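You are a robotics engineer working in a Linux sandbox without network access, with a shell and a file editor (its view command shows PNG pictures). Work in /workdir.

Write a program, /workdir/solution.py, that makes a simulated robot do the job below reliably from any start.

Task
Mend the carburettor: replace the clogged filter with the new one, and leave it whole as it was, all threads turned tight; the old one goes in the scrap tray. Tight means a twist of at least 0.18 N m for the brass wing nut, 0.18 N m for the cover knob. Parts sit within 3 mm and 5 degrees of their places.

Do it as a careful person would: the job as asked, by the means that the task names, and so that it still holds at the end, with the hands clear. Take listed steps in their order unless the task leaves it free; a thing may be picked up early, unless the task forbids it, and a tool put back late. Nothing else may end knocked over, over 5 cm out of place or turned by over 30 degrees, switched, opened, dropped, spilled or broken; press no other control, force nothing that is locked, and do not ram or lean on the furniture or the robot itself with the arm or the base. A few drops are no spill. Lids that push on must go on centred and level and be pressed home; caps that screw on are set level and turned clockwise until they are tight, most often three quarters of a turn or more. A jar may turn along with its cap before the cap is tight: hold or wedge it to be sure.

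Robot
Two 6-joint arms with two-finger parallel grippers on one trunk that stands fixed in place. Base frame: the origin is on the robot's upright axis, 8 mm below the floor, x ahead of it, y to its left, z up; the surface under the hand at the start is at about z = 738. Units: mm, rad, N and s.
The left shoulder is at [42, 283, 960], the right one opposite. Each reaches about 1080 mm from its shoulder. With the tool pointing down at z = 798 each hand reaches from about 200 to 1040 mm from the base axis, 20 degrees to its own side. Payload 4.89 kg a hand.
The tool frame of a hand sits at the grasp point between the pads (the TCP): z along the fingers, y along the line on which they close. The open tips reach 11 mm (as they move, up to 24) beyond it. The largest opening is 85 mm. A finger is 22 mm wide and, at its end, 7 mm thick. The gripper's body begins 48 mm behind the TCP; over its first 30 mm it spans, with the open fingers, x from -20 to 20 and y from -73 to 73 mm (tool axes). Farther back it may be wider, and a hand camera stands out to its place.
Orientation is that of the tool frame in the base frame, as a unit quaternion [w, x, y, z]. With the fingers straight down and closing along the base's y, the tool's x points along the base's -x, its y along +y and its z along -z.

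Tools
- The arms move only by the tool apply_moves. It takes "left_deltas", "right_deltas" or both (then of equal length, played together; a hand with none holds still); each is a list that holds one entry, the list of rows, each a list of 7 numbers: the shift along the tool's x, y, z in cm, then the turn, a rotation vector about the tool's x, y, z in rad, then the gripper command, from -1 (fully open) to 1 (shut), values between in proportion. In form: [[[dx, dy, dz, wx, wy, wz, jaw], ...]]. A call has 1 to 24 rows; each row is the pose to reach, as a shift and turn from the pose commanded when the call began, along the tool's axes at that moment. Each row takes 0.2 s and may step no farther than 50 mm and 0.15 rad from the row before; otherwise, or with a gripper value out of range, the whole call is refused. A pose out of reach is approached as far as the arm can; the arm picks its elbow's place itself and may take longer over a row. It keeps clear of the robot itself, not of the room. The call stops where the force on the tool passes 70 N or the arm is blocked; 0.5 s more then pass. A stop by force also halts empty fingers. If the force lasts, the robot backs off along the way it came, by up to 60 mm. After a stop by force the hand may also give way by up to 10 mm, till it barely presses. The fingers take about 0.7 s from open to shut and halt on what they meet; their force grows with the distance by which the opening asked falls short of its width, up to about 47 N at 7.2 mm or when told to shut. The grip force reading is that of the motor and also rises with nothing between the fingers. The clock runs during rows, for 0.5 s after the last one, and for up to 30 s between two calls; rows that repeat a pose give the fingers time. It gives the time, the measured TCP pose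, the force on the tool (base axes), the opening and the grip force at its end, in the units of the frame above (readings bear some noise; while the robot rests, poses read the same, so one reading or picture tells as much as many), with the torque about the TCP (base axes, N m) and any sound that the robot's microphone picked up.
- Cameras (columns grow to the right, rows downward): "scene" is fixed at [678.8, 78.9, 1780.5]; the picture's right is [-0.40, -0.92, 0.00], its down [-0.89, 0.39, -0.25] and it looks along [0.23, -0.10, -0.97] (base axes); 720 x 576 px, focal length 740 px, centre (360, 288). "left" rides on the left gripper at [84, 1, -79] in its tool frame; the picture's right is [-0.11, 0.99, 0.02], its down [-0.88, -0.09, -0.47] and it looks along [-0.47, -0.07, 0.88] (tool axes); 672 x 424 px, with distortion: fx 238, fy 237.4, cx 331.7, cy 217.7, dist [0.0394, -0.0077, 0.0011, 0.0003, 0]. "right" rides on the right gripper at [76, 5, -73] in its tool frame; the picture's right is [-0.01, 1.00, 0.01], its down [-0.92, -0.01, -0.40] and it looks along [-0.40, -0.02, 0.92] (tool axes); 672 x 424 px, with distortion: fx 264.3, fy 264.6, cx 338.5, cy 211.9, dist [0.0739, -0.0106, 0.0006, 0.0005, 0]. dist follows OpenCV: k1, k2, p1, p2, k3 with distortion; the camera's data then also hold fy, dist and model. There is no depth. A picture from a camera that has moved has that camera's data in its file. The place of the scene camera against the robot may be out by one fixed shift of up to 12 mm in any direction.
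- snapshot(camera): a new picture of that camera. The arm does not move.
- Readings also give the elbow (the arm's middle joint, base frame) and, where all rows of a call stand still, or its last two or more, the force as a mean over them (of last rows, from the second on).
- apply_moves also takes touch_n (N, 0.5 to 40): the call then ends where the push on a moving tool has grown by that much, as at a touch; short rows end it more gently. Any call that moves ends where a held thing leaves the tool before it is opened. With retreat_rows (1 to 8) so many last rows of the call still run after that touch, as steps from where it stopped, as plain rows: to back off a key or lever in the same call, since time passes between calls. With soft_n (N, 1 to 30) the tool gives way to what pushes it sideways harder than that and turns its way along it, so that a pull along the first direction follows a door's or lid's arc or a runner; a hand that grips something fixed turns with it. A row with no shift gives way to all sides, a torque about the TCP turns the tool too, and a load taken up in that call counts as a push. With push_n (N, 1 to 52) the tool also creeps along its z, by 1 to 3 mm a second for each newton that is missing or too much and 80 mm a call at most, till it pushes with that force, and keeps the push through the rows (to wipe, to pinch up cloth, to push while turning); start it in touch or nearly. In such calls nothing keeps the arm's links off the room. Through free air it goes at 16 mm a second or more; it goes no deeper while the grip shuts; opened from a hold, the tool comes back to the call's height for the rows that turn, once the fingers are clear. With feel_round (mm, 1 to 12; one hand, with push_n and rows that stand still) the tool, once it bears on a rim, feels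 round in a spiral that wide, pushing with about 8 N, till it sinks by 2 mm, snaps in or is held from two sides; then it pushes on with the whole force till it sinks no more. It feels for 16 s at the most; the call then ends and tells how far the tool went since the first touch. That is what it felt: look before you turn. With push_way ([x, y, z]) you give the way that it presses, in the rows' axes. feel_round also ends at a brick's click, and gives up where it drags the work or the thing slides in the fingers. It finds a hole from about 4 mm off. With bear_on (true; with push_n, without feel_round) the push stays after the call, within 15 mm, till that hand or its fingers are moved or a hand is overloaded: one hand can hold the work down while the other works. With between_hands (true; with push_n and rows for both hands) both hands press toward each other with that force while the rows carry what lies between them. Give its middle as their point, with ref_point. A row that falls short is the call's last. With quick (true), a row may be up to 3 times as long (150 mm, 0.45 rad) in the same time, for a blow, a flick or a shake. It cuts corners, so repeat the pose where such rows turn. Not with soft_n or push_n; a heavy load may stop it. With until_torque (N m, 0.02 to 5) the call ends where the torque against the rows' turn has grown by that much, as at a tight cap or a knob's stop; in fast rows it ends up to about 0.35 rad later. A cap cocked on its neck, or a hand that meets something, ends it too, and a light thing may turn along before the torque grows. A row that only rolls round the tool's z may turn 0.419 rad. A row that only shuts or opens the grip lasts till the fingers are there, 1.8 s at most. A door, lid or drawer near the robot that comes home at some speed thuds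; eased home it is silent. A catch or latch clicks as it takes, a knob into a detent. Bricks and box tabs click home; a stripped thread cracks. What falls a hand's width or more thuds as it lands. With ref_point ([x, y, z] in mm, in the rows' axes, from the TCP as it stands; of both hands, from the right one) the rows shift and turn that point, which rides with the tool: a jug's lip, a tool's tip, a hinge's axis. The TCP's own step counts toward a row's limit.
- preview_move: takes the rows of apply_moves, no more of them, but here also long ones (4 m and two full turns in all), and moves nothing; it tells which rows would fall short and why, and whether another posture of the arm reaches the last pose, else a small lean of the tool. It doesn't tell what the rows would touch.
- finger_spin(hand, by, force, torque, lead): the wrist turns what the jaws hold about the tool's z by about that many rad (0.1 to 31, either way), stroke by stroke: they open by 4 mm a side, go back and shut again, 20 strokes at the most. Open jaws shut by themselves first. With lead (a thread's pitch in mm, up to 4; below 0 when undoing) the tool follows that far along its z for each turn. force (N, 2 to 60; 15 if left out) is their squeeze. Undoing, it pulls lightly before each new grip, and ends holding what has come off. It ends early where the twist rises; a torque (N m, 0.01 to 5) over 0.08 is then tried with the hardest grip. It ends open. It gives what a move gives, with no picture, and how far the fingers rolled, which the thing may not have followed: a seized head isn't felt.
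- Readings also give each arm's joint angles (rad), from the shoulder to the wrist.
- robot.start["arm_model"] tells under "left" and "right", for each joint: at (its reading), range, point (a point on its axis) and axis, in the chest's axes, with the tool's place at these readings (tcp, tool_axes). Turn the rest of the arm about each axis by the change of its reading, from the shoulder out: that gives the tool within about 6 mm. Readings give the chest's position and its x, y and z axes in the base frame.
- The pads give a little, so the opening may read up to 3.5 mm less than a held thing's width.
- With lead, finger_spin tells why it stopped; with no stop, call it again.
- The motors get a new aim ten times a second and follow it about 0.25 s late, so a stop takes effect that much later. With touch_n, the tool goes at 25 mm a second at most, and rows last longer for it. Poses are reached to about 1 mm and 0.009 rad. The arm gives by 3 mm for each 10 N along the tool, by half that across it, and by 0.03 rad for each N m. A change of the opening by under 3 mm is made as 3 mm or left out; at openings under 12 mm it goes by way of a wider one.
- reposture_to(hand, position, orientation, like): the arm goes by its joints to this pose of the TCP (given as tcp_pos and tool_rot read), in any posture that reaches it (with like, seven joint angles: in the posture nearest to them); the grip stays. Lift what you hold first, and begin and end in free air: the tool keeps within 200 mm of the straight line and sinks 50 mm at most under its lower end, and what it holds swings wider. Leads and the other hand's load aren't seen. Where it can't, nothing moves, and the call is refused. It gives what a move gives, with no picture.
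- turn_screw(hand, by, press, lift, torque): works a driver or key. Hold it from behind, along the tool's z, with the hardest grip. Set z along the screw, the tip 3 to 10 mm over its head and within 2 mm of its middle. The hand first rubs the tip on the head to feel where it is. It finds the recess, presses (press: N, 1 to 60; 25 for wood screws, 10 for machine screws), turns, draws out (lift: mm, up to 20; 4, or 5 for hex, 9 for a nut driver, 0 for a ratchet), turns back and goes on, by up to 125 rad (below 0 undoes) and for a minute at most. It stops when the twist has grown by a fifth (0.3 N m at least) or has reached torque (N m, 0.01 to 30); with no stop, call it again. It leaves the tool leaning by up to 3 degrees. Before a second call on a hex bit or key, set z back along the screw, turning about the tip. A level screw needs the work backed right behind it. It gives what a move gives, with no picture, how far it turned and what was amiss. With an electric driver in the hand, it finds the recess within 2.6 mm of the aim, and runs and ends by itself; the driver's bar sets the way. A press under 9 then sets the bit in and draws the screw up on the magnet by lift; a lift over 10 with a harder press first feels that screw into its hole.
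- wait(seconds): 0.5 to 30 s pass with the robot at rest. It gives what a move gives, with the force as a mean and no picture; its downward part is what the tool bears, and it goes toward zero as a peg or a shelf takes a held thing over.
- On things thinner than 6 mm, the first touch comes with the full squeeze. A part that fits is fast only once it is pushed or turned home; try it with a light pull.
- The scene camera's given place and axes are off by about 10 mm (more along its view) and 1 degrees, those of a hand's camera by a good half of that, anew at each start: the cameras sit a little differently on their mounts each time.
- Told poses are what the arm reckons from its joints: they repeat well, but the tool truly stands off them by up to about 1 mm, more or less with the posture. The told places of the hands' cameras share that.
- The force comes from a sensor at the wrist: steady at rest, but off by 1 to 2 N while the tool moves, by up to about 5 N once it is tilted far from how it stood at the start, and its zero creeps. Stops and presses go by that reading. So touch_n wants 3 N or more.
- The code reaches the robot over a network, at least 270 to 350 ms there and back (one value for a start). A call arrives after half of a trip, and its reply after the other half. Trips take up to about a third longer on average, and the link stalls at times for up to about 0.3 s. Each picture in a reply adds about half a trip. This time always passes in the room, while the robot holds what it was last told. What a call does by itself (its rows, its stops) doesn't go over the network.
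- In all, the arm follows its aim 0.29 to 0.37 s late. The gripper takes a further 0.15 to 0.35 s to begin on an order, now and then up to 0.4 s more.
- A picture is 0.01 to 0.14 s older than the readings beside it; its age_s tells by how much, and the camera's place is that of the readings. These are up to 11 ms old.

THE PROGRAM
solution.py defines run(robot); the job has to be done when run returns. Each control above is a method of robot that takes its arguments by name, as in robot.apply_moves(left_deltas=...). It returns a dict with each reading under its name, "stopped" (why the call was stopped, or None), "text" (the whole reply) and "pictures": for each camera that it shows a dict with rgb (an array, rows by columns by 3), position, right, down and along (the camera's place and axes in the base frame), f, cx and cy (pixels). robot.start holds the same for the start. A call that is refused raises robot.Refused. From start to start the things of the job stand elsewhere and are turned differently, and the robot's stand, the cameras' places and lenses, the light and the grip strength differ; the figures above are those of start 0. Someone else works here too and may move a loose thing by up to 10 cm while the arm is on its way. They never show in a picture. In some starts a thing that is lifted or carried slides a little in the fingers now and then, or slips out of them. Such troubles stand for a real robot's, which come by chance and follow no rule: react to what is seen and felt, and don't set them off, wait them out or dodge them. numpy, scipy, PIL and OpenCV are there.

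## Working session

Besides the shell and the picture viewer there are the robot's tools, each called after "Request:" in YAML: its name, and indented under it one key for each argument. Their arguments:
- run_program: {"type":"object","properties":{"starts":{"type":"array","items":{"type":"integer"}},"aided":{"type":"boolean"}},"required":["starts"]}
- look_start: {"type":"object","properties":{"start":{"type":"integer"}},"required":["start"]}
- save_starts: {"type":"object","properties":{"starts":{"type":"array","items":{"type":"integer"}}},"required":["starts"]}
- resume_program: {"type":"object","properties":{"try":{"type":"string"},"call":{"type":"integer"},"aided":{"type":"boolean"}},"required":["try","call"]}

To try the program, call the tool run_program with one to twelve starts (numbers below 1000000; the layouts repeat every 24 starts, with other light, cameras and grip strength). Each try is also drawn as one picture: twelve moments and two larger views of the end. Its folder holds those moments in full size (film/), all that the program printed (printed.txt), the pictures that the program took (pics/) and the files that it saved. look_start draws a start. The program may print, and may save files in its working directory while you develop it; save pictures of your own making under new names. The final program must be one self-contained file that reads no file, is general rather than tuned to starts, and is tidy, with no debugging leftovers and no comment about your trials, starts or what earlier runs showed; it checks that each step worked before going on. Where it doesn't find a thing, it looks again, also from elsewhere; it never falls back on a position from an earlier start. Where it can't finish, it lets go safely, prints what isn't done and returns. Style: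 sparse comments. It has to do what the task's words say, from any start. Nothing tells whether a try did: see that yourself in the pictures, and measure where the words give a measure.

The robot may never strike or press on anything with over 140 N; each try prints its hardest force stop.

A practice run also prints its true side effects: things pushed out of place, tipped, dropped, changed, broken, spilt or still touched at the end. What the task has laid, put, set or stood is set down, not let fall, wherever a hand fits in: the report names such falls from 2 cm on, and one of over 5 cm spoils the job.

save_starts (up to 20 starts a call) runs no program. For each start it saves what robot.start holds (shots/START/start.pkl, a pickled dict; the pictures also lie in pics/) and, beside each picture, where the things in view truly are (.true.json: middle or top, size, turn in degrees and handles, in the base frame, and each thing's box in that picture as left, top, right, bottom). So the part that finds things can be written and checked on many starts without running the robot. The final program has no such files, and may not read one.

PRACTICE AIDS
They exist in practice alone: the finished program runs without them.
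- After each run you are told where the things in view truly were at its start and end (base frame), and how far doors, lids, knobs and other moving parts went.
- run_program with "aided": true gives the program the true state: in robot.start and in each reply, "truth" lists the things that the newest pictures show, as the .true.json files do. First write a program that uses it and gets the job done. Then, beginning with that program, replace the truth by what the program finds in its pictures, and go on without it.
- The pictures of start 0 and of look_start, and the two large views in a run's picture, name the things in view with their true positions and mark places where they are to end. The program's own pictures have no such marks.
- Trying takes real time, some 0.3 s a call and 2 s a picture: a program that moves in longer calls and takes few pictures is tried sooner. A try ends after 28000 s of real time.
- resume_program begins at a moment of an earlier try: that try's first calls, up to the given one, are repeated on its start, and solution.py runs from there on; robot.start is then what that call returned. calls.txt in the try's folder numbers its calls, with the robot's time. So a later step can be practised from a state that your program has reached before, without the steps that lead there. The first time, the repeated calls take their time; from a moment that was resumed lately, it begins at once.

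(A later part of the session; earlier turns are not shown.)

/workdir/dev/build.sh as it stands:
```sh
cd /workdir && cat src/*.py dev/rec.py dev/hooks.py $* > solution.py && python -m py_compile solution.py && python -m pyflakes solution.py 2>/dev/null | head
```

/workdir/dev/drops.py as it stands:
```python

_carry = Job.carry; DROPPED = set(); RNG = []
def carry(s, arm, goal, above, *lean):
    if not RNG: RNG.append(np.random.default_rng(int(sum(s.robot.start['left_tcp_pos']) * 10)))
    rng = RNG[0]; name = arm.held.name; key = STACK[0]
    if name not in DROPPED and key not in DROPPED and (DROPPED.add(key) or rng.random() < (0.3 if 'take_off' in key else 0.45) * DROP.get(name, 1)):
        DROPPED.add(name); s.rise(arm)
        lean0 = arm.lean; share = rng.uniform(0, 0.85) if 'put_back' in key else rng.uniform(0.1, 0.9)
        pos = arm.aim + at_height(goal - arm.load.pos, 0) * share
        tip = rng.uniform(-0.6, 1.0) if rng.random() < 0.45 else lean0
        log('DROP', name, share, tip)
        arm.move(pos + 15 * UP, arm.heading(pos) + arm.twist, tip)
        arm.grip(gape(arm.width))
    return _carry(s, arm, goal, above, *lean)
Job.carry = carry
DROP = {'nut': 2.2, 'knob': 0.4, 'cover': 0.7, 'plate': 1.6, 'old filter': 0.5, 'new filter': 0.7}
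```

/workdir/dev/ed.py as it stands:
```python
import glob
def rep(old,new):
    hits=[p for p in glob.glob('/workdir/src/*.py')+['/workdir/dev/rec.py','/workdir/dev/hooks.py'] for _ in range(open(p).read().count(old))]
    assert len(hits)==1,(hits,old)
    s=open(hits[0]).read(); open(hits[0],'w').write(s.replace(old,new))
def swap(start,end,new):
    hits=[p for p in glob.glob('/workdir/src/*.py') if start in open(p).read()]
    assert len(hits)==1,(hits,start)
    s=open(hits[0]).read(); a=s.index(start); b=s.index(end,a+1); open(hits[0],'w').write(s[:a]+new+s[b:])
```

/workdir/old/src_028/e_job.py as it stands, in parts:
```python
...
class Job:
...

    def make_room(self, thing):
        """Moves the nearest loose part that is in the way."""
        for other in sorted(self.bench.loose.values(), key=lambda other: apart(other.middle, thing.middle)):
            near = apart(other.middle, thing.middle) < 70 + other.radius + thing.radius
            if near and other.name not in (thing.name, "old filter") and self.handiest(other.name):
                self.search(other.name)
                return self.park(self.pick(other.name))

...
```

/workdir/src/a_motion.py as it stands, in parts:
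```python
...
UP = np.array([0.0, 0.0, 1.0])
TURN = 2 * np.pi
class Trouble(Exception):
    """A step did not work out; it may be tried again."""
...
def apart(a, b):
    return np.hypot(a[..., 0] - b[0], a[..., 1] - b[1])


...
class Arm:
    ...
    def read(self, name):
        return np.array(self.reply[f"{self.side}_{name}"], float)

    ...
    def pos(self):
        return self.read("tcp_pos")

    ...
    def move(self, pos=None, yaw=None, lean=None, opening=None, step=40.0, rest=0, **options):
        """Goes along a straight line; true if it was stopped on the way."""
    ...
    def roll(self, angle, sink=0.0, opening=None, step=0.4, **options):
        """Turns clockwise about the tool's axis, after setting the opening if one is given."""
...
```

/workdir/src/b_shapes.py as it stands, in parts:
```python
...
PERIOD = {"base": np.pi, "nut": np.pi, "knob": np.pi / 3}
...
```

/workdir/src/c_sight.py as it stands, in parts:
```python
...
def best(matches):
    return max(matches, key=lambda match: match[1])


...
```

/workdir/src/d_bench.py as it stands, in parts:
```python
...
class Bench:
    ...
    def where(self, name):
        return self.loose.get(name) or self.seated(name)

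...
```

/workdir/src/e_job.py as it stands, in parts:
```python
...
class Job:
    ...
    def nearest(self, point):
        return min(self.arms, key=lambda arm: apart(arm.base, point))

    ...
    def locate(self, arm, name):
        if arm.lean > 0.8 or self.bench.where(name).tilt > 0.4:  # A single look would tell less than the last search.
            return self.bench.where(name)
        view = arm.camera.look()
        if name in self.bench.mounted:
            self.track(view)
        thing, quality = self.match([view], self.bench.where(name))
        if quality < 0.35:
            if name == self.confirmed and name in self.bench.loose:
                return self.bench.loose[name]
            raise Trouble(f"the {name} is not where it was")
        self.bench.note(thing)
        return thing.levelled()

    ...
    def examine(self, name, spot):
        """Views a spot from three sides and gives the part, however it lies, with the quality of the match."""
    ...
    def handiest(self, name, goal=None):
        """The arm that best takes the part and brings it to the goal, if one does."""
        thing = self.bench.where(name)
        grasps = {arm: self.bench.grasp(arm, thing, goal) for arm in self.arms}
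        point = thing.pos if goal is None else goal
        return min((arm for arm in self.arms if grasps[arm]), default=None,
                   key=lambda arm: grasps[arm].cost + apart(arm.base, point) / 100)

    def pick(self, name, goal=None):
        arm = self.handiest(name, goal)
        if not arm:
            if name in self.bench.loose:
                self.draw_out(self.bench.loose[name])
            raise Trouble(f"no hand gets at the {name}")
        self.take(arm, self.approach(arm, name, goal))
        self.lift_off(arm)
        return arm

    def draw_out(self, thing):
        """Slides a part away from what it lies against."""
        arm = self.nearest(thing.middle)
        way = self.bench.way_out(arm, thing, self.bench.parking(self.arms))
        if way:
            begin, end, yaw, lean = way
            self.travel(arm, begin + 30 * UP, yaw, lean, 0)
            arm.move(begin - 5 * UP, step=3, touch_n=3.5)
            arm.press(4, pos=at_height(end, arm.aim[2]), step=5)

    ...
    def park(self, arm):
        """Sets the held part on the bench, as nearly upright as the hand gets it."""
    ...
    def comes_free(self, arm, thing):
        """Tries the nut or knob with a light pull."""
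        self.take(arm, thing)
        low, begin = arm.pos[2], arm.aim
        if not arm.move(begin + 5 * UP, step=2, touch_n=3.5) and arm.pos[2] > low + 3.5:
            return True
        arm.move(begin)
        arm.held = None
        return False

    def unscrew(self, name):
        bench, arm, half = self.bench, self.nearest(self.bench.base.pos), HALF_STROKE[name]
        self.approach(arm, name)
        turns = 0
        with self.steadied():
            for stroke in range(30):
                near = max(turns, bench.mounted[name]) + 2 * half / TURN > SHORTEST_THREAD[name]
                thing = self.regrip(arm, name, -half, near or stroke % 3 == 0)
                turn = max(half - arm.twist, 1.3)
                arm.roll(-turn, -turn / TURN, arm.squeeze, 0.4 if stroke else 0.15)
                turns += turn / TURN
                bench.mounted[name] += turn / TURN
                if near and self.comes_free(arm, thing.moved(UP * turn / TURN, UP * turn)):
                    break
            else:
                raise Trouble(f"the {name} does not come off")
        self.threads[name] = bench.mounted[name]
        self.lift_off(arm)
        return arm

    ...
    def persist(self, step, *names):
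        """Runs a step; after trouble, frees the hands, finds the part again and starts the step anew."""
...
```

```bash
cd /workdir && sed -n 300,350p src/e_job.py; cat src/b_shapes.py
```

```text
        last = self.bench.where(name)

        def spots():
            yield last.middle
            views = self.survey(self.attempt // 3)
            for view, before in zip(views, self.first_views):
                view.keep_changes(before)
            yield from self.glimpses(views, name)[:4]

        for spot in spots():
            thing, quality = self.examine(name, spot)
            if quality > 0.4 and apart(thing.middle, spot) > 40:
                thing, quality = self.examine(name, thing.middle)
            if quality > (0.42 if name in TALL else 0.5):
                self.confirmed = name if apart(thing.middle, last.middle) < 3 else None
                return self.bench.note(thing)
        raise Trouble(f"the {name} is not to be found")

    # Handling

    def approach(self, arm, name, goal=None):
        """Sets the open fingers round the part, once it is seen to stay put."""
        thing, settled = self.bench.where(name), False
        for _ in range(5):
            grasp = self.bench.grasp(arm, thing, goal)
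            if not grasp:
                raise Trouble(f"the {arm.side} hand does not get at the {name}")
            self.travel(arm, grasp.pos + 40 * UP, grasp.yaw, grasp.lean, gape(grasp.width))
            if settled:
                break
            before, thing = thing, self.locate(arm, name)
            settled = apart(before.middle, thing.middle) < 4
        self.bench.tried.append(grasp)
        if not settled or arm.move(grasp.pos + 2 * UP, grasp.yaw, grasp.lean, touch_n=6):
            raise Trouble(f"the fingers did not get round the {name}")
        arm.move(arm.aim + grasp.pos - arm.pos)
        arm.width = grasp.width
        before, thing = thing, self.locate(arm, name)
        if apart(before.middle, thing.middle) > 4:
            raise Trouble(f"the {name} has moved")
        return thing

    def take(self, arm, thing):
        self.confirmed = None
        if not -4 < arm.grip(arm.squeeze) - arm.width < (2 if thing.tilt < 0.06 else 9):
            raise Trouble(f"the fingers did not close on the {thing.name}")
        held = thing.gripped(arm.pos, arm.rot)
        axis = held.rot[:, 2]
        arm.held = held.moved([0, -held.middle[1], 0], np.cross(axis, axis * [1, 0, 1]))
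        self.bench.loose.pop(thing.name, None)
        self.bench.tried.clear()


# Shapes, in mm at the carburettor's nominal size

class Solid:
    """A profile of (radius, height) corners swept round the z axis along an outline."""

    def __init__(self, profile, bore=0.0, outline=np.ones_like, count=72, rot=np.eye(3), shift=(0, 0, 0), creases=True):
        self.profile, self.bore, self.outline = np.array(profile, float), bore, outline
        self.rot, self.shift = rot, np.array(shift, float)
        corners = np.array([(bore, profile[0][1]), *profile, (bore, profile[-1][1])], float)
        pitch = max(1.2, TURN * self.profile[:, 0].max() / count)
        loop = np.vstack([np.linspace(a, b, int(np.hypot(*(b - a)) / pitch) + 1, endpoint=False)
                          for a, b in zip(corners, np.roll(corners, -1, 0))])
        angle = np.arange(count) * TURN / count
        radius = np.maximum(loop[:, :1], 0.01) * outline(angle)
        mesh = np.dstack([radius * np.cos(angle), radius * np.sin(angle), loop[:, 1:] + 0 * angle]) @ rot.T + shift
        ring, rib = np.roll(mesh, -1, 1) - mesh, np.roll(mesh, -1, 0) - mesh
        face = unit(np.cross(ring + np.roll(ring, -1, 0), rib))
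        real = np.concatenate([radius, radius]) > 0.1
        self.points = np.concatenate([mesh + ring / 2, mesh + rib / 2])[real]
        self.ways = unit(np.concatenate([ring, rib])[real])
        self.faces = np.stack([np.concatenate([face, face])[real],
                               np.concatenate([np.roll(face, 1, 0), np.roll(face, 1, 1)])[real]])
        convex = np.sum(np.cross(*self.faces) * self.ways, -1) * np.repeat([1, -1], radius.size)[real.ravel()] > 0
        self.sharp = creases & convex & (np.sum(self.faces[0] * self.faces[1], -1) < 0.5)

    def contains(self, points):
        x, y, z = np.moveaxis((points - self.shift) @ self.rot, -1, 0)
        radii, heights = self.profile.T
        inside = (z > heights[0] + 0.2) & (z < heights[-1] - 0.2)
        x, y, z = x[inside], y[inside], z[inside]
        radius = np.hypot(x, y) / self.outline(np.arctan2(y, x))
        inside[inside] = (radius > self.bore * 1.04) & (radius < np.interp(z, heights, radii) - 0.3)
        return inside

    def front(self, eye):
        """Points on the faces that are turned toward the eye."""
        return self.points[np.sum(self.faces * unit(eye - self.points), -1).min(0) > 0.55]

    def edges(self, eye):
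        """Points, directions and outward ways of the edges that face the eye, and which lie on the outline."""
        front = np.sum(self.faces * (eye - self.points), -1) > 0
        limb = front[0] != front[1]
        seen = limb | (self.sharp & front[0])
        return self.points[seen], self.ways[seen], self.faces.sum(0)[seen], limb[seen]


def oblong(aspect, power):
    return lambda a: (np.abs(np.cos(a)) ** power + np.abs(np.sin(a) / aspect) ** power) ** (-1 / power)


ELEMENT = Solid([(29.75, 0), (29.75, 4), (29, 6), (29, 46), (29.75, 48), (29.75, 52)], bore=18.6)
SHOULDER = [(33.5 + 5.95 * np.cos(a), 55.05 + 11.1 * np.sin(a)) for a in np.linspace(0, np.pi / 2, 5)]
SCREWS = [Solid([(4, 12.4), (4, 14.4)], count=16, shift=(x, y, 0), creases=False)
          for x in (-68.2, 68.2) for y in (-52.7, 52.7)]
WINGS = [Solid([(8.1, -1.7), (8.1, 1.7)], outline=oblong(0.673, 2), count=32, creases=False,
               rot=spin([0, -0.654 * side, 0]) @ spin([np.pi / 2, 0, 0]), shift=(10.8 * side, 0, 9))
         for side in (-1, 1)]
SHAPES = {
    "base": [Solid([(77.0, 2.55), (77.2, 12.4)], outline=oblong(0.798, 60), count=160, creases=False), *SCREWS],
    "body": [Solid([(30, 13), (42, 44), (42, 52)], creases=False),
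             Solid([(4.0, 52), (4.0, 122), (3.1, 123), (3.1, 146)], count=16)],
    "old filter": [ELEMENT],
    "new filter": [ELEMENT],
    "plate": [Solid([(29.65, 0), (30, 5.2), (28.8, 6.4), (16, 8.3)], bore=4.3)],
    "nut": [Solid([(8.15, 0), (7.25, 9.3)], bore=4.3, count=40), *WINGS],
    "cover": [Solid([(39.4, 0), *SHOULDER, (23.9, 66.65), (23.9, 81.1), (21.4, 83.1)], bore=3.4)],
    "knob": [Solid([(17.3, 8.2), (17.3, 17.5), (15.8, 18.6)], outline=lambda a: 1 - 0.084 * (1 - np.cos(6 * a)),
                   count=96, creases=False),
             Solid([(8.8, 0), (8.8, 8.2)], bore=3.3, count=32)],
}
PERIOD = {"base": np.pi, "nut": np.pi, "knob": np.pi / 3}


class Thing:
    """A shape at a place; pos is the middle of its foot."""

    def __init__(self, name, pos, rot=np.eye(3), scale=1.0):
        self.name, self.pos, self.rot, self.scale = name, np.array(pos, float), rot, scale
        self.solids = SHAPES[name]
        self.radius = self.solids[0].profile[:, 0].max() * scale
        self.height = self.solids[0].profile[-1, 1] * scale
        self.top = self.pos + rot[:, 2] * self.height
        self.middle = (self.pos + self.top) / 2
        self.yaw = np.arctan2(rot[1, 0], rot[0, 0])
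        self.tilt = np.arccos(np.clip(rot[2, 2], -1, 1))

    def moved(self, shift=0.0, turn=(0, 0, 0), growth=0.0):
        """Shifted, and turned and grown about its middle."""
        rot = spin(turn) @ self.rot
        pos = self.middle + shift - rot[:, 2] * self.height * (1 + growth) / 2
        return Thing(self.name, pos, rot, self.scale * (1 + growth))

    def carried(self, pos, rot):
        """From the axes of a tool at this pose into the base frame."""
        return Thing(self.name, pos + rot @ self.pos, rot @ self.rot, self.scale)

    def gripped(self, pos, rot):
        """From the base frame into the axes of a tool at this pose."""
        return self.carried(-rot.T @ pos, rot.T)

    def spins(self, step=np.pi / 12):
        """Its turns about its own axis that look different."""
        return [self.moved(turn=self.rot[:, 2] * a) for a in np.arange(0, PERIOD.get(self.name, step) - 0.01, step)]

    def levelled(self):
        """Set exactly upright or upside down, if it nearly is."""
        axis = self.rot[:, 2]
        return self.moved(turn=np.cross(axis, UP) * axis[2]) if np.sin(self.tilt) < 0.085 else self

    def outward(self, points):
        return (np.asarray(points) * self.scale) @ self.rot.T + self.pos

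    def inward(self, points):
        return (points - self.pos) @ self.rot / self.scale

    @property
    def cloud(self):
        return self.outward(np.vstack([solid.points for solid in self.solids]))

    @property
    def ground(self):
        """The point under its middle, level with its lowest point."""
        return at_height(self.middle, self.cloud[:, 2].min())
```

```bash
cd /workdir && cat src/c_sight.py; cat dev/hooks.py dev/rec.py dev/sum.py dev/story.py
```

```text
# Sight

CELL = 3.0
AHEAD = np.array([850.0, 0.0, 735.0])
GRID = np.dstack(np.meshgrid(np.arange(300, 1150, CELL), np.arange(-750, 750, CELL), 0.0))

# Ranges of log(red / green), log(green / blue) and log(brightness), less the cast that the bench's wood shows.
CAST = np.array([0.55, 0.3, 1.0])
COLOURS = {
    "wood": [(-0.04, 0.04), (-0.07, 0.05), (-0.6, 0.3)],
    "tray": [(-1.0, -0.22), (0.06, 0.7), (-1.9, 0.1)],
    "cover": [(0.9, 3.0), (-0.6, 0.75), (-1.3, 0.6)],
    "new filter": [(0.0, 0.95), (0.42, 2.2), (-0.9, 0.6)],
    "old filter": [(0.2, 0.52), (0.05, 0.55), (-1.7, -0.15)],
    "nut": [(0.0, 0.36), (0.38, 1.7), (-1.1, 0.6)],
    "plate": [(-0.2, 0.04), (-0.2, 0.05), (-0.5, 0.8)],
    "knob": [(-0.2, 0.05), (-0.2, 0.06), (-1.9, -0.3)],
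    "base": [(-0.25, 0.05), (-0.3, 0.06), (-1.9, -0.2)],
}


def contrast(name, step):
    """Size of a step in colour; on the glossy cover, steps in plain brightness are highlights."""
    return np.linalg.norm(step - (name == "cover") * step.mean(-1, keepdims=True), axis=-1)


class View:
    """A picture with the camera that took it."""

    def __init__(self, picture, fix=np.zeros(9), wood=np.zeros(3)):
        self.rgb = cv2.GaussianBlur(np.asarray(picture["rgb"], np.float32), (0, 0), 0.7)
        red, green, blue = logs = np.log(np.moveaxis(self.rgb, -1, 0) + 6)
        self.shades = np.dstack([red - green, green - blue, logs.max(0)])
        self.wood, self.tints, self.fresh = wood, {}, 1
        self.told_eye = np.array(picture["position"], float)
        self.told_axes = np.array([picture[axis] for axis in ("right", "down", "along")], float)
        self.told_focal = np.array([picture["f"], picture.get("fy", picture["f"])], float)
        self.told_centre = np.array([picture["cx"], picture["cy"]], float) - 0.5
        self.dist = np.array(picture.get("dist", np.zeros(5)), float)
        self.adjust(fix)
        self.clear = np.zeros(self.rgb.shape[:2], np.uint8)
        self.clear[3:-3, 3:-3] = 1

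    def adjust(self, fix):
        self.eye = self.told_eye + fix[:3] @ self.told_axes
        self.axes = spin(fix[3:6]) @ self.told_axes
        self.centre = self.told_centre + fix[6:8]
        self.focal = self.told_focal * (1 + fix[8])

    def bend(self, flat):
        k1, k2, p1, p2, k3 = self.dist
        x, y = flat[..., 0], flat[..., 1]
        r2 = np.minimum(x * x + y * y, 3.5)
        gain = 1 + r2 * (k1 + r2 * (k2 + r2 * k3))
        return np.stack([x * gain + 2 * p1 * x * y + p2 * (r2 + 2 * x * x),
                         y * gain + 2 * p2 * x * y + p1 * (r2 + 2 * y * y)], -1)

    def project(self, points):
        local = (points - self.eye) @ self.axes.T
        flat = np.clip(local[..., :2] / np.maximum(local[..., 2:], 1.0), -8, 8)
        return self.bend(flat) * self.focal + self.centre

    def mask_fingers(self, pos, rot, gap, margin):
        self.tool = pos, rot
        for side in (-1, 1):
            sections = self.project(finger_sections(gap, side, margin) @ rot.T + pos).round().astype(np.int32)
            for pair in zip(sections, sections[1:]):
                cv2.fillConvexPoly(self.clear, cv2.convexHull(np.vstack(pair)), 0)

    def mask_edges(self, thing, others):
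        for x, y in self.edges(thing, others)[1].round():
            cv2.circle(self.clear, (int(x), int(y)), 3, 0, -1)

    def keep_changes(self, before):
        """Leaves out what an earlier picture from the same place shows alike."""
        if np.linalg.norm(self.told_eye - before.told_eye) < 10:
            low, high = (bound(before.rgb, np.ones((5, 5))) for bound in (cv2.erode, cv2.dilate))
            self.fresh = ramp(np.maximum(low - self.rgb, self.rgb - high).max(-1), 3, 10)

    def tint(self, name):
        """How well each pixel has the thing's colour, from 0 to 1."""
        if name not in self.tints:
            cast, where = (1, self.clear) if name == "wood" else (CAST, (self.clear - self.tint("wood")) * self.fresh)
            low, high = np.float32(np.transpose(COLOURS[name]) + cast * self.wood)
            self.tints[name] = ramp(np.minimum(self.shades - low, high - self.shades).min(-1), -0.06, 0) * where
        return self.tints[name]

    def unhidden(self, points, things):
        steps = np.concatenate([np.arange(1.5, 20, 1.5), np.arange(20, 190, 4.0)])
        rays = points[:, None] + unit(self.eye - points)[:, None] * steps[:, None]
        seen = sample(self.clear, self.project(points)[None])[0] > 0
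        for thing in things:
            for solid in thing.solids:
                seen[seen] = ~solid.contains(thing.inward(rays[seen])).any(1)
        return seen

    def edges(self, thing, others=()):
        """The thing's edge points in sight: in its own axes, as pixels, their normals, and if on its outline."""
        eye = thing.inward(self.eye)
        local, ways, outs, limb = map(np.concatenate, zip(*(solid.edges(eye) for solid in thing.solids)))
        pixels, ahead, aside = (self.project(thing.outward(local + 0.1 * step)) for step in (0, ways, outs))
        normals = unit(ahead - pixels)[:, ::-1] * [1, -1]
        normals *= np.sign(np.sum(normals * (aside - pixels), 1))[:, None]
        grown = [other.moved(growth=0.04) for other in others if other is not thing]
        seen = self.unhidden(thing.outward(local), [thing, *grown])
        return local[seen], pixels[seen], normals[seen], limb[seen]

    def seek(self, name, pixels, normals, reach, image=None):
        """Offset along each normal to the best edge, and its strength; a given image has to fall outward."""
        offsets = np.arange(-reach - 1, reach + 1.1, 0.5)
        strip = sample(self.rgb if image is None else image, pixels[:, None] + normals[:, None] * offsets[:, None])
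        slope = strip[:, :-2] - strip[:, 2:]
        slope = contrast(name, slope) if image is None else np.maximum(slope, 0) * 60
        left, middle, right = slope[:, :-2], slope[:, 1:-1], slope[:, 2:]
        peaks = middle * ((middle >= left) & (middle > right))
        index = np.argmax(peaks * np.exp(-(offsets[2:-2] / reach) ** 2), 1)
        pick = np.arange(len(index)), index
        fine = (left - right)[pick] / np.minimum((left - 2 * middle + right)[pick], -1e-6) / 4
        return offsets[2:-2][index] + np.clip(fine, -0.5, 0.5), peaks[pick]


class Camera:
    """A camera, with the correction of its told place and the colour in which it shows the bench."""

    def __init__(self, robot, name, arm=None):
        self.robot, self.name, self.arm = robot, name, arm
        self.fix, self.wood = np.zeros(9), np.zeros(3)
        picture = robot.start["pictures"][name]
        if arm:
            view = View(picture)
            self.bracket = view.axes @ (arm.pos - view.eye), view.axes @ arm.rot
        view = self.look(6, picture)
        pixels = view.project(AHEAD + lattice(200, step=10)[None] * [1, 2, 1])
        self.wood = np.median(sample(view.shades, pixels)[sample(view.clear, pixels) > 0], 0)

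    def look(self, margin=1.5, picture=None):
        view = View(picture or self.robot.snapshot(camera=self.name)["pictures"][self.name], self.fix, self.wood)
        if self.arm:
            pos, rot = self.bracket
            view.mask_fingers(view.told_eye + pos @ view.told_axes, view.told_axes.T @ rot, self.arm.gap, margin)
        return view


def sample(image, pixels):
    if not pixels.size:
        return np.zeros(pixels.shape[:2] + image.shape[2:])
    return cv2.remap(image, pixels.astype(np.float32), None, cv2.INTER_LINEAR)


def fit(views, build, spread, reaches, start=None, others=(), images=None):
    """Fits the edges of the things that build(values) sets up; spread is how far the values may stray from 0.

    Gives the values and, per view and thing, the share of its edge points that were met and their number."""
    spread = np.array(spread, float)
    values = np.zeros(len(spread)) if start is None else np.array(start, float)
    free = np.flatnonzero(spread)
    for reach in reaches:
        things, marks = build(values), []
        for k, view in enumerate(views):
            for n, thing in enumerate(things):
                local, pixels, normals, limb = view.edges(thing, [*things, *others])
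                offset, strength = view.seek(thing.name, pixels, normals, reach, images and images[k])
                weight = ramp(strength, 2.5, 9.0) * (limb if images else 1)
                marks.append((view, n, local, pixels + normals * offset[:, None], normals, weight))

        def misses(trial):
            placed = build(trial)
            return np.concatenate([np.sum((view.project(placed[n].outward(local)) - goal) * normals, 1)
                                   for view, n, local, goal, normals, _ in marks])

        weights, noise = np.concatenate([mark[-1] for mark in marks]), reach / 4
        miss = misses(values)
        slopes = np.stack([(misses(values + nudge / 1e3) - miss) * 1e3 for nudge in np.diag(spread)[free]], 1)
        change = np.zeros(len(free))
        for softness in (3, 2, 1, 1):
            trust = weights / (1 + ((miss + slopes @ change) / (noise * softness)) ** 2) ** 2 / (2 * noise) ** 2
            change = -np.linalg.solve(slopes.T * trust @ slopes + np.eye(len(free)),
                                      slopes.T @ (trust * miss) + values[free] / spread[free])
        values[free] += change * spread[free]
    met = (np.abs(misses(values)) < 0.8) * weights
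    parts = np.split(met, np.cumsum([len(mark[-1]) for mark in marks])[:-1])
    counts = np.reshape([len(part) for part in parts], (len(views), -1))
    return values, np.reshape([part.sum() for part in parts], counts.shape) / np.maximum(counts, 1), counts


def likeness(view, thing, shifts=np.zeros((1, 3)), others=(), span=1.0):
    """For each shift of the thing: how well the picture has its edges, and its colour."""
    local, _, normals, _ = view.edges(thing, others)
    inside = thing.outward(np.vstack([solid.front(thing.inward(view.eye)) for solid in thing.solids]))
    inside = inside[::len(inside) // 80 | 1]
    inside = inside[view.unhidden(inside, [thing, *others])]
    if min(len(local), len(inside)) < 8:
        return np.zeros((2, len(shifts)))
    skip = len(local) // 100 + 1
    pixels, normals = view.project(thing.outward(local[::skip]) + shifts[:, None]), normals[::skip]
    step = sample(view.rgb, pixels + span * normals) - sample(view.rgb, pixels - span * normals)
    return np.array([np.mean(np.tanh(contrast(thing.name, step) / 50) * sample(view.clear, pixels), 1),
                     np.mean(sample(view.tint(thing.name), view.project(inside + shifts[:, None])), 1)])


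def refine(views, thing, spread, others=(), axes=np.eye(3)):
    """Fits the thing's shift and turn in the given axes; gives it with the quality of the match."""
    idle = thing.rot[:, 2] * (thing.name not in PERIOD)

    def build(values):
        turn = axes @ values[3:6]
        return [thing.moved(axes @ values[:3], turn - idle * (idle @ turn), values[6])]

    values, shares, counts = fit(views, build, [*spread, 0.1 / thing.radius], [4, 2.5, 1.5, 1.5], others=others)
    found = build([*values[:6], 0])[0]
    least = 0 if thing.name == "base" else 0.65  # share of the edges that has to be in sight
    colour = max(likeness(view, found, others=others)[1, 0] for view in views)
    whole = sum(len(view.edges(found)[0]) for view in views)
    return found, np.sum(shares * counts) / max(counts.sum(), whole * least, 50) * ramp(colour, 0.1, 0.35)


def recognise(views, guesses, shifts, spread, others=(), axes=np.eye(3)):
    """Tries the guessed poses at all shifts, refines the likeliest, and gives the best with its quality."""
    tried = []
    for guess in guesses:
        edges, colour = np.mean([likeness(view, guess, shifts, others, 1.8) for view in views], 0)
        scores = edges * (0.3 + colour)
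        tried.append((scores.max(), guess.moved(shifts[scores.argmax()])))
    tried.sort(key=lambda entry: -entry[0])
    return best(refine(views, thing, spread, others, axes) for _, thing in tried[:2 + len(tried) // 12])


def best(matches):
    return max(matches, key=lambda match: match[1])


def lattice(across, upright=(0,), step=2.0):
    line = np.arange(-(across // step), across // step + 1) * step
    return np.array(list(product(line, line, upright)), float)


def plan_view(views, name, z):
    """For each cell of the grid at height z, the share of the views that show the thing's colour there."""
    pixels = [view.project(GRID + z * UP) for view in views]
    tinted = sum(sample(view.tint(name), place) for view, place in zip(views, pixels))
    seen = sum(sample(view.clear, place) for view, place in zip(views, pixels))
    return tinted / np.maximum(seen, min(2, len(views)))


def sightings(views, name, radius, heights):
    """Patches of the thing's colour and size, as (strength, point), the strongest first."""
    found = []
    for z in heights:
        plan = plan_view(views, name, z) ** 2
        inner, outer = (ndimage.gaussian_filter(plan, share * radius / CELL) for share in (0.5, 1.3))
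        peaks = (inner - outer == ndimage.maximum_filter(inner - outer, 15)) & (inner - outer > 0.08)
        found += zip((inner - outer)[peaks], GRID[peaks] + z * UP)
    found.sort(key=lambda entry: -entry[0])
    return [(strength, point) for k, (strength, point) in enumerate(found)
            if all(apart(point, other) > radius + 10 for _, other in found[:k])]

import traceback
def brief(x):
    if isinstance(x, Thing): return '<%s %s tilt %.2f yaw %.2f>' % (x.name, x.pos.round(1), x.tilt, x.yaw)
    if isinstance(x, Arm): return x.side
    if isinstance(x, View): return 'v%d' % getattr(x, 'shot', -1)
    if isinstance(x, (tuple, list)): return '(' + ' '.join(brief(y) for y in x[:8]) + ')'
    if isinstance(x, (float, np.floating)): return '%.2f' % x
    return str(x).replace('\n', ' ')
STACK = []
def hook(owner, name, enter=False, args=True):
    f = owner[name] if isinstance(owner, dict) else getattr(owner, name)
    def g(*a, **k):
        text = name + (brief(a[1:]) if args else '')
        if enter: log('>' * (len(STACK) + 1), text)
        STACK.append(text)
        try: r = f(*a, **k)
        except Exception as e:
            if not hasattr(e, 'told'): e.told = 1; log('TROUBLE', type(e).__name__, e, 'in', STACK)
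            raise
        finally: STACK.pop()
        if r is not None: log('=', text, brief(r))
        return r
    g.__name__ = name
    owner.__setitem__(name, g) if isinstance(owner, dict) else setattr(owner, name, g)
for n in 'turn_cover draw_out fetch get_bearings take_off scrap put_back search examine pick park put_on unscrew screw_on tighten free_hands calibrate survey approach inspect'.split(): hook(Job, n, True)
for n in 'feel lower glimpses match locate track'.split(): hook(Job, n)
for n in 'tray_moved tray_place parking steadying'.split(): hook(Bench, n)
_refine, _fit, _look = refine, fit, Camera.look
def refine(*a, **k):
    r = _refine(*a, **k)
    if not STACK[-1].startswith('match'): log('  refine', brief(r))
    return r
def fit(*a, **k):
    r = _fit(*a, **k)
    if len(a[0]) > 4: log('  fit', brief(r[0]), brief(r[1].mean(0)), brief(r[1].mean(1)))
    return r
def look(s, margin=1.5, picture=None):
    s.robot.tag = ' '.join(STACK[-2:])
    v = _look(s, margin, picture)
    if picture is None:
        th = lambda t: t and dict(name=t.name, pos=t.pos, rot=t.rot, scale=t.scale); b = JOB.bench; v.shot = len(s.robot.shots) - 1
        s.robot.shots[-1].update(fix=s.fix.copy(), wood=s.wood, tool=s.arm and v.tool, held=s.arm and s.arm.held and th(s.arm.load), mounted=dict(b.mounted), base=th(b.base), loose={k: th(t) for k, t in b.loose.items()}, stack=list(STACK))
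    return v
Camera.look = look
def run(robot):
    global JOB
    rec = Rec(robot); JOB = Job(rec)
    try: JOB.work()
    except Exception: print(traceback.format_exc()[-900:]); log(traceback.format_exc())
    finally:
        log('END cpu', time.process_time()); rec.snapshot(camera='scene'); rec.save()
hook(globals(), 'label_bearing', args=False)
import pickle, time
np.set_printoptions(suppress=True, precision=2, linewidth=200)
LOG = open('log.txt', 'w')
def log(*a): print(*a, file=LOG, flush=True)
class Rec:
    """Development wrapper: logs calls and stores what each picture was taken with."""
    def __init__(s, robot):
        s.r = robot; s.start = robot.start; s.Refused = robot.Refused
        s.h = 'left'; s.last = robot.start; s.shots = []; s.tag = ''; s.n = 0; s.T = {}; s.shown = {}; s.news = []
        s.note(robot.start)
        for c in robot.start.get('pictures', {}): s.store(c, robot.start)
    def note(s, r):
        for t in r.get('truth', []):
            k = t['name'] + ('/top' if 'top' in t else ''); o = s.shown.get(k); s.T[k] = t
            if all(x in t for x in ('centre', 'yaw', 'tilt', 'foot_top_z')) and (o is None or np.abs(np.subtract(o['centre'], t['centre'])).max() > 0.5 or abs(o['tilt'] - t['tilt']) > 0.5 or abs(o['yaw'] - t['yaw']) > 1.5):
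                s.shown[k] = t; s.news.append('      T %s %s yaw %d tilt %d %s' % (k, [int(v) for v in t['centre']], t['yaw'], t['tilt'], [int(v) for v in t['foot_top_z']]))
    def flush(s):
        for n in s.news: log(n)
        s.news = []
    def store(s, c, r):
        p = dict(r['pictures'][c]); p['png'] = cv2.imencode('.png', p.pop('rgb'))[1]
        s.shots.append(dict(n=s.n, cam=c, tag=s.tag, pic=p, truth=r.get('truth'), T=dict(s.T),
                            state={k: v for k, v in s.last.items() if k not in ('pictures', 'text', 'truth')}))
    def snapshot(s, camera):
        r = s.r.snapshot(camera=camera); s.n += 1; s.note(r); s.store(camera, r)
        log('   #%d snap %s %s (shot %d)' % (s.n, camera, s.tag, len(s.shots) - 1)); s.flush()
        return r
    def __getattr__(s, name):
        f = getattr(s.r, name)
        def call(**kw):
            r = f(**kw); s.n += 1; s.last = r; s.note(r)
            h = s.h = 'left' if 'left_deltas' in kw else 'right' if 'right_deltas' in kw else s.h
            rows = kw.get(h + '_deltas', [[[0] * 7]])[0]
            extra = [x[:150] for x in r['text'].split('\n') if not x.startswith(('left_', 'right_', 'chest', 'clock', 'left joints', 'right joints'))]
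            if 'clock' in r:
                log('   #%d t%.0f %s %s n%d' % (s.n, r['clock'], h[0], '' if name == 'apply_moves' else name, len(rows)), np.array(rows[-1]) * [10, 10, 10, 1, 1, 1, 1], {k: v for k, v in kw.items() if 'deltas' not in k} or '',
                  'p', r[h + '_tcp_pos'], 'q6', r[h + '_joint angles'][6], 'F', r.get(h + '_mean force', r[h + '_wrist_force']), 'M', r[h + '_moment'], 'g', r[h + '_finger_gap'], r[h + '_grasp_force'], extra or ''); s.flush()
            return r
        return call
    def save(s): pickle.dump(s.shots, open('shots.pkl', 'wb'))
import sys,glob,re,pickle,numpy as np
for d in sorted(glob.glob('/workdir/runs/%s_*'%sys.argv[1]),key=lambda d:int(d.split('start')[-1])):
    L=open(d+'/log.txt').read().split('\n'); T={}; out=[]; first={}; tw=[]; on=False; step=''; ev=[]
    def off(n):
        c=T['mower carburettor']; t=T.get(n,[0]*7); return '%s(%d,%d,t%d,z%d)'%(n.split()[-1][:3],t[0]-c[0],t[1]-c[1],t[4],round(t[5]-c[5]-{'filter':51.85,'plate':103.6,'nut':111.8,'cover':51.85,'knob':135}[n.split()[-1]]*(c[6]-c[5])/146))
    N={'new filter':'new filter','plate':'filter end plate','nut':'brass wing nut','cover':'air filter cover','knob':'cover knob'}
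    for l in L:
        m=re.match(r'      T (.*?) (\[.*)',l)
        if m: T[m[1]]=[int(x) for x in re.findall(r'-?\d+',m[2])]; first.setdefault(m[1],T[m[1]])
        if l.startswith('> put_back(cover') and T and not out: out=[off(N[n]) for n in('new filter','plate','nut')]
        if re.match('>+ tighten',l): on=True; tw.append([])
        if l.startswith('= tighten'): on=False
        m=re.search(r'M \[.*?, .*?, (.*?)\]',l)
        if on and m: tw[-1].append(float(m[1]))
    if T and out:
        out+=[off(N[n]) for n in('cover','knob')]; c,f=T['mower carburettor'],first['mower carburettor']
        out.append('carb(%d,%d,y%d) covyaw %d'%(c[0]-f[0],c[1]-f[1],c[3]-f[3],(T[N['cover']][3]-c[3]+180)%360-180))
    print(d.split('/')[-1],*out,'tw',[(len(t),sorted(t)[-2],max(t)) for t in tw],'holds',sum(l.startswith('= steadying') for l in L),'low',sum(l.startswith('= lower') for l in L),'tr',sum(l.startswith('TROUBLE') for l in L))
import sys,re
TRUE = {"old filter": "clogged filter", "new filter": "new filter", "plate": "filter end plate", "nut": "brass wing nut", "cover": "air filter cover", "knob": "cover knob"}
run=sys.argv[1]; lim=int(sys.argv[2])
for a in sys.argv[3:]:
    s,name=a.split(':'); name=name.replace('_',' '); T=None; shown=None; out=[]; on=False
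    for i,l in enumerate(open(f'/workdir/runs/{run}_start{s}/log.txt'),1):
        l=re.sub(' +',' ',l.strip())
        if l.startswith('T '+TRUE[name]): T=l[len(TRUE[name])+3:]
        m=re.search(r'\(shot (\d+)',l)
        if m: shot=m[1]
        if l.startswith('TROUBLE') and name in l: on=True
        if on and name in l and l.startswith(('TROUBLE','= examine','= pick')):
            l=re.sub(r" in \[.*'(\w+)\(.*",r' @\1',l).replace('TROUBLE Trouble','!!').replace(name+' ','')
            l=re.sub(r'(\d\d+|\d(?=\.\d?[ \]]))\.\d*',r'\1',l)
            out.append('%d s%s %s %s'%(i,shot,l,'  TRUE '+T if T!=shown else '')); shown=T
    print('==',a); print('\n'.join(out[:lim]))
```

```bash
cd /workdir && cat > /tmp/e.py <<'EOF'
exec(open('/workdir/dev/ed.py').read())
rep('''        if not arm.move(begin + 5 * UP, step=2, touch_n=3.5) and arm.pos[2] > low + 3.5:
            return True
''','''        arm.move(begin + 5 * UP, step=2, touch_n=3.5)
        if arm.pos[2] > low + 2:
            return True
''')
rep('''                arm.roll(-turn, -turn / TURN, arm.squeeze, 0.4 if stroke else 0.15)
''','''                guard = {"until_torque": 0.3} if near else {}
                arm.roll(-turn, -turn / TURN, arm.squeeze, 0.4 if stroke else 0.15, **guard)
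''')
rep('''            if name == self.confirmed and name in self.bench.loose:
                return self.bench.loose[name]
''','''            if name == self.confirmed and (name in self.bench.loose or name not in PERIOD):
                return self.bench.where(name)
''')
rep('''                thing, quality = self.examine(name, thing.middle)
''','''                thing, quality = best([(thing, quality - 0.1), self.examine(name, thing.middle)])
''')
rep('''            if name in self.bench.loose:
                self.draw_out(self.bench.loose[name])
            raise Trouble(f"no hand gets at the {name}")
''','''            if name in self.bench.loose:
                self.make_room(self.bench.loose[name])
            raise Trouble(f"no hand gets at the {name}")
''')
rep('''    def draw_out(self, thing):
        """Slides a part away from what it lies against."""
        arm = self.nearest(thing.middle)
''','''    def make_room(self, thing):
        """Moves a loose neighbour away from the part, or else slides the part into the open."""
        for name, other in self.bench.loose.items():
            if other is not thing and apart(other.middle, thing.middle) < other.radius + 50 and self.handiest(name):
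                return self.persist(self.set_aside, name)
        arm = self.nearest(thing.middle)
''')
EOF
python /tmp/e.py; sed -i 's/draw_out/make_room/' dev/hooks.py; grep -n "attempt" src/e_job.py; ls runs | tail -15
```

```text
81:        self.attempt = 0
143:        bench, views = self.bench, self.survey(self.attempt % 3)
151:        views = self.first_views = self.survey(self.attempt % 3)
304:            views = self.survey(self.attempt // 3)
467:        for attempt in range(4):
473:            if attempt % 2:
594:        bench.map_tray(self.survey(self.attempt % 3))
622:        if not self.attempt and (name == "new filter" or bench.where(name).tilt > 0.4):
659:        for self.attempt in range(9):
661:                if self.attempt:
033_start230
033_start231
033_start232
034_start230
034_start233
034_start234
034_start235
034_start236
034_start237
034_start238
034_start239
034_start240
034_start241
034_start242
034_start243
```

```bash
cd /workdir && cat > /tmp/e.py <<'EOF'
exec(open('/workdir/dev/ed.py').read())
rep('return self.persist(self.set_aside, name)','return self.park(self.pick(name))')
EOF
python /tmp/e.py; python dev/story.py 034 14 235:nut 230:nut | cut -c1-200; for s in 230 233 234 235 236 237 238 239 240 241 242 243; do echo $s $(grep -c Trouble runs/034_start$s/printed.txt) $(grep -m1 "Not done" runs/034_start$s/printed.txt); done
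```

```text
== 235:nut
337 s40 !! the slipped out of the fingers @park   TRUE [784, 44, 727] yaw -162 tilt 96 [715, 740]
473 s43 = examine([788 -79 895]) (<[781 52 729] tilt 1.70 yaw 0.34> 0.67) 
586 s46 = examine([782 48 728]) (<[789 -56 742] tilt 1.58 yaw 1.26> 0.45) 
600 s49 !! the is not to be found @search 
737 s52 = examine([788 -79 895]) (<[781 52 729] tilt 1.68 yaw 0.36> 0.65) 
851 s55 = examine([782 48 729 ]) (<[791 -51 742] tilt 1.56 yaw 0.98> 0.41) 
865 s58 !! the is not to be found @search 
978 s61 = examine([788 -79 895]) (<[781 52 729] tilt 1.72 yaw 0.34> 0.66) 
1092 s64 = examine([782 48 729 ]) (<[788 -58 741] tilt 1.60 yaw 1.30> 0.48) 
1216 s70 = examine([798 -51 741]) (<[781 52 728] tilt 1.71 yaw 0.29> 0.70) 
1354 s73 = examine([782 48 728]) (<[788 -58 741] tilt 1.59 yaw 1.28> 0.50) 
1359 s73 !! no hand gets at the @pick 
1473 s76 = examine([792 -59 741]) (<[781 52 729] tilt 1.68 yaw 0.33> 0.70) 
1586 s79 = examine([782 47 729]) (<[788 -57 742] tilt 1.57 yaw 1.25> 0.50) 
== 230:nut
1084 s99 !! the slipped out of the fingers @put_on   TRUE [733, 94, 732] yaw -45 tilt 96 [719, 745]
1220 s102 = examine([845 141 907]) (<[729 88 735] tilt 1.81 yaw 2.37> 0.59) 
1332 s105 = examine([732 91 734]) (<[728 89 734] tilt 1.66 yaw 2.34> 0.49) 
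1458 s111 = examine([738 90 734]) (<[876 156 805 ] tilt 1.63 yaw -0.33> 0.57) 
1593 s114 = examine([872 158 804]) (<[728 88 738] tilt 2.01 yaw 2.39> 0.53) 
1609 s114 !! no hand gets at the @pick   TRUE [738, 92, 732] yaw -45 tilt 96 [719, 745]
1726 s117 = examine([731 91 736]) (<[732 86 734] tilt 1.69 yaw 2.37> 0.55) 
1740 s117 !! no hand gets at the @pick   TRUE [738, 91, 732] yaw -43 tilt 96 [719, 745]
1858 s120 = examine([735 89 734]) (<[891 150 748] tilt 1.55 yaw -2.37> 0.56) 
1993 s123 = examine([888 153 748]) (<[889 148 748] tilt 1.57 yaw -2.17> 0.47) 
2117 s129 = examine([738 90 734]) (<[733 85 734] tilt 1.64 yaw 2.40> 0.51) 
2131 s129 !! no hand gets at the @pick   TRUE [739, 90, 732] yaw -43 tilt 96 [719, 745]
2249 s132 = examine([736 88 734]) (<[887 146 746] tilt 1.52 yaw -2.38> 0.54) 
2360 s135 = examine([884 149 746 ]) (<[889 148 747 ] tilt 1.56 yaw -2.16> 0.43) 
230 13 Not done: put back nut
233 4
234 4
235 9 Not done: take off nut
236 3
237 3
238 17 Not done: put back cover
239 3
240 9 Not done: take off knob
241 2
242 9
243 16 Not done: put back cover
```

```bash
cd /workdir && for s in 235 230; do grep "T mower carburettor " runs/034_start$s/log.txt | tail -1; done; cat dev/evex.py; cat dev/ex.py
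```

```text
      T mower carburettor [815, -95, 790] yaw -72 tilt 0 [721, 860]
      T mower carburettor [869, 191, 797] yaw 99 tilt 0 [725, 868]
exec(open('/workdir/dev/ex.py').read())
import re
name=sys.argv[1].replace('_',' '); seen=set()
for d in [x[:-10] for p in sys.argv[2:] for x in sorted(glob.glob('runs/%s_*/shots.pkl'%p))]:
    S=load(d); k=0
    while k<len(S):
        s=S[k]
        if s.get('stack') and s['stack'][-1].startswith('examine(%s'%name) and k+2<len(S):
            t=S[k+2]['T'].get(TRUE[name]); key=t and (d,*np.round(np.array(t['centre'])/15),round(t['tilt']/20))
            if t and key not in seen and apart(np.array(t['centre']),s['tool'][0])<60:
                seen.add(key); t0=time.time(); exam(d[5:8],int(d.split('start')[1]),k,name)
            k+=3
        else: k+=1
exec(open('/workdir/dev/ev.py').read())
import types
def mkarm(side,st=None):
    a=Arm.__new__(Arm); a.side=side; a.sign=1 if side=='left' else -1
    s=pickle.load(open('/workdir/shots/0/start.pkl','rb'))
    a.base=np.add(s["chest position"], s["arm_model"][side]["point"][0]); a.held=None
    return a
def exam(run,st,k0,name):
    S=load('runs/%s_start%d'%(run,st)); L=S[k0:k0+3]; j=mkjob(L[0]); it=iter(L)
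    j.travel=lambda *a,**k:None
    views=[]
    def look(m):
        views.append(V(next(it),m)); return views[-1]
    arm=types.SimpleNamespace(base=mkarm(L[0]['cam']).base,sign=1,twist=0.1,heading=lambda p:0,camera=types.SimpleNamespace(look=look))
    j.nearest=lambda p:arm
    f,q=j.examine(name,at_height(L[0]['tool'][0],j.bench.table+9))
    t=L[-1]['T'].get(TRUE[name],dict(centre=0,tilt=0))
    print(st,k0,f.middle.round(1),'tilt %.2f q %.2f'%(f.tilt,q),'ground %.1f'%(f.ground[2]-j.bench.table),t['centre'],t['tilt'])
    return j,views,f
```

```bash
cd /workdir && sed -i 's/(thing, quality - 0.1), self.examine/(thing, quality - 0.08), self.examine/' src/e_job.py && sh dev/build.sh dev/drops.py; tail -3 solution.py
```

```text
    return _carry(s, arm, goal, above, *lean)
Job.carry = carry
DROP = {'nut': 2.2, 'knob': 0.4, 'cover': 0.7, 'plate': 1.6, 'old filter': 0.5, 'new filter': 0.7}
```

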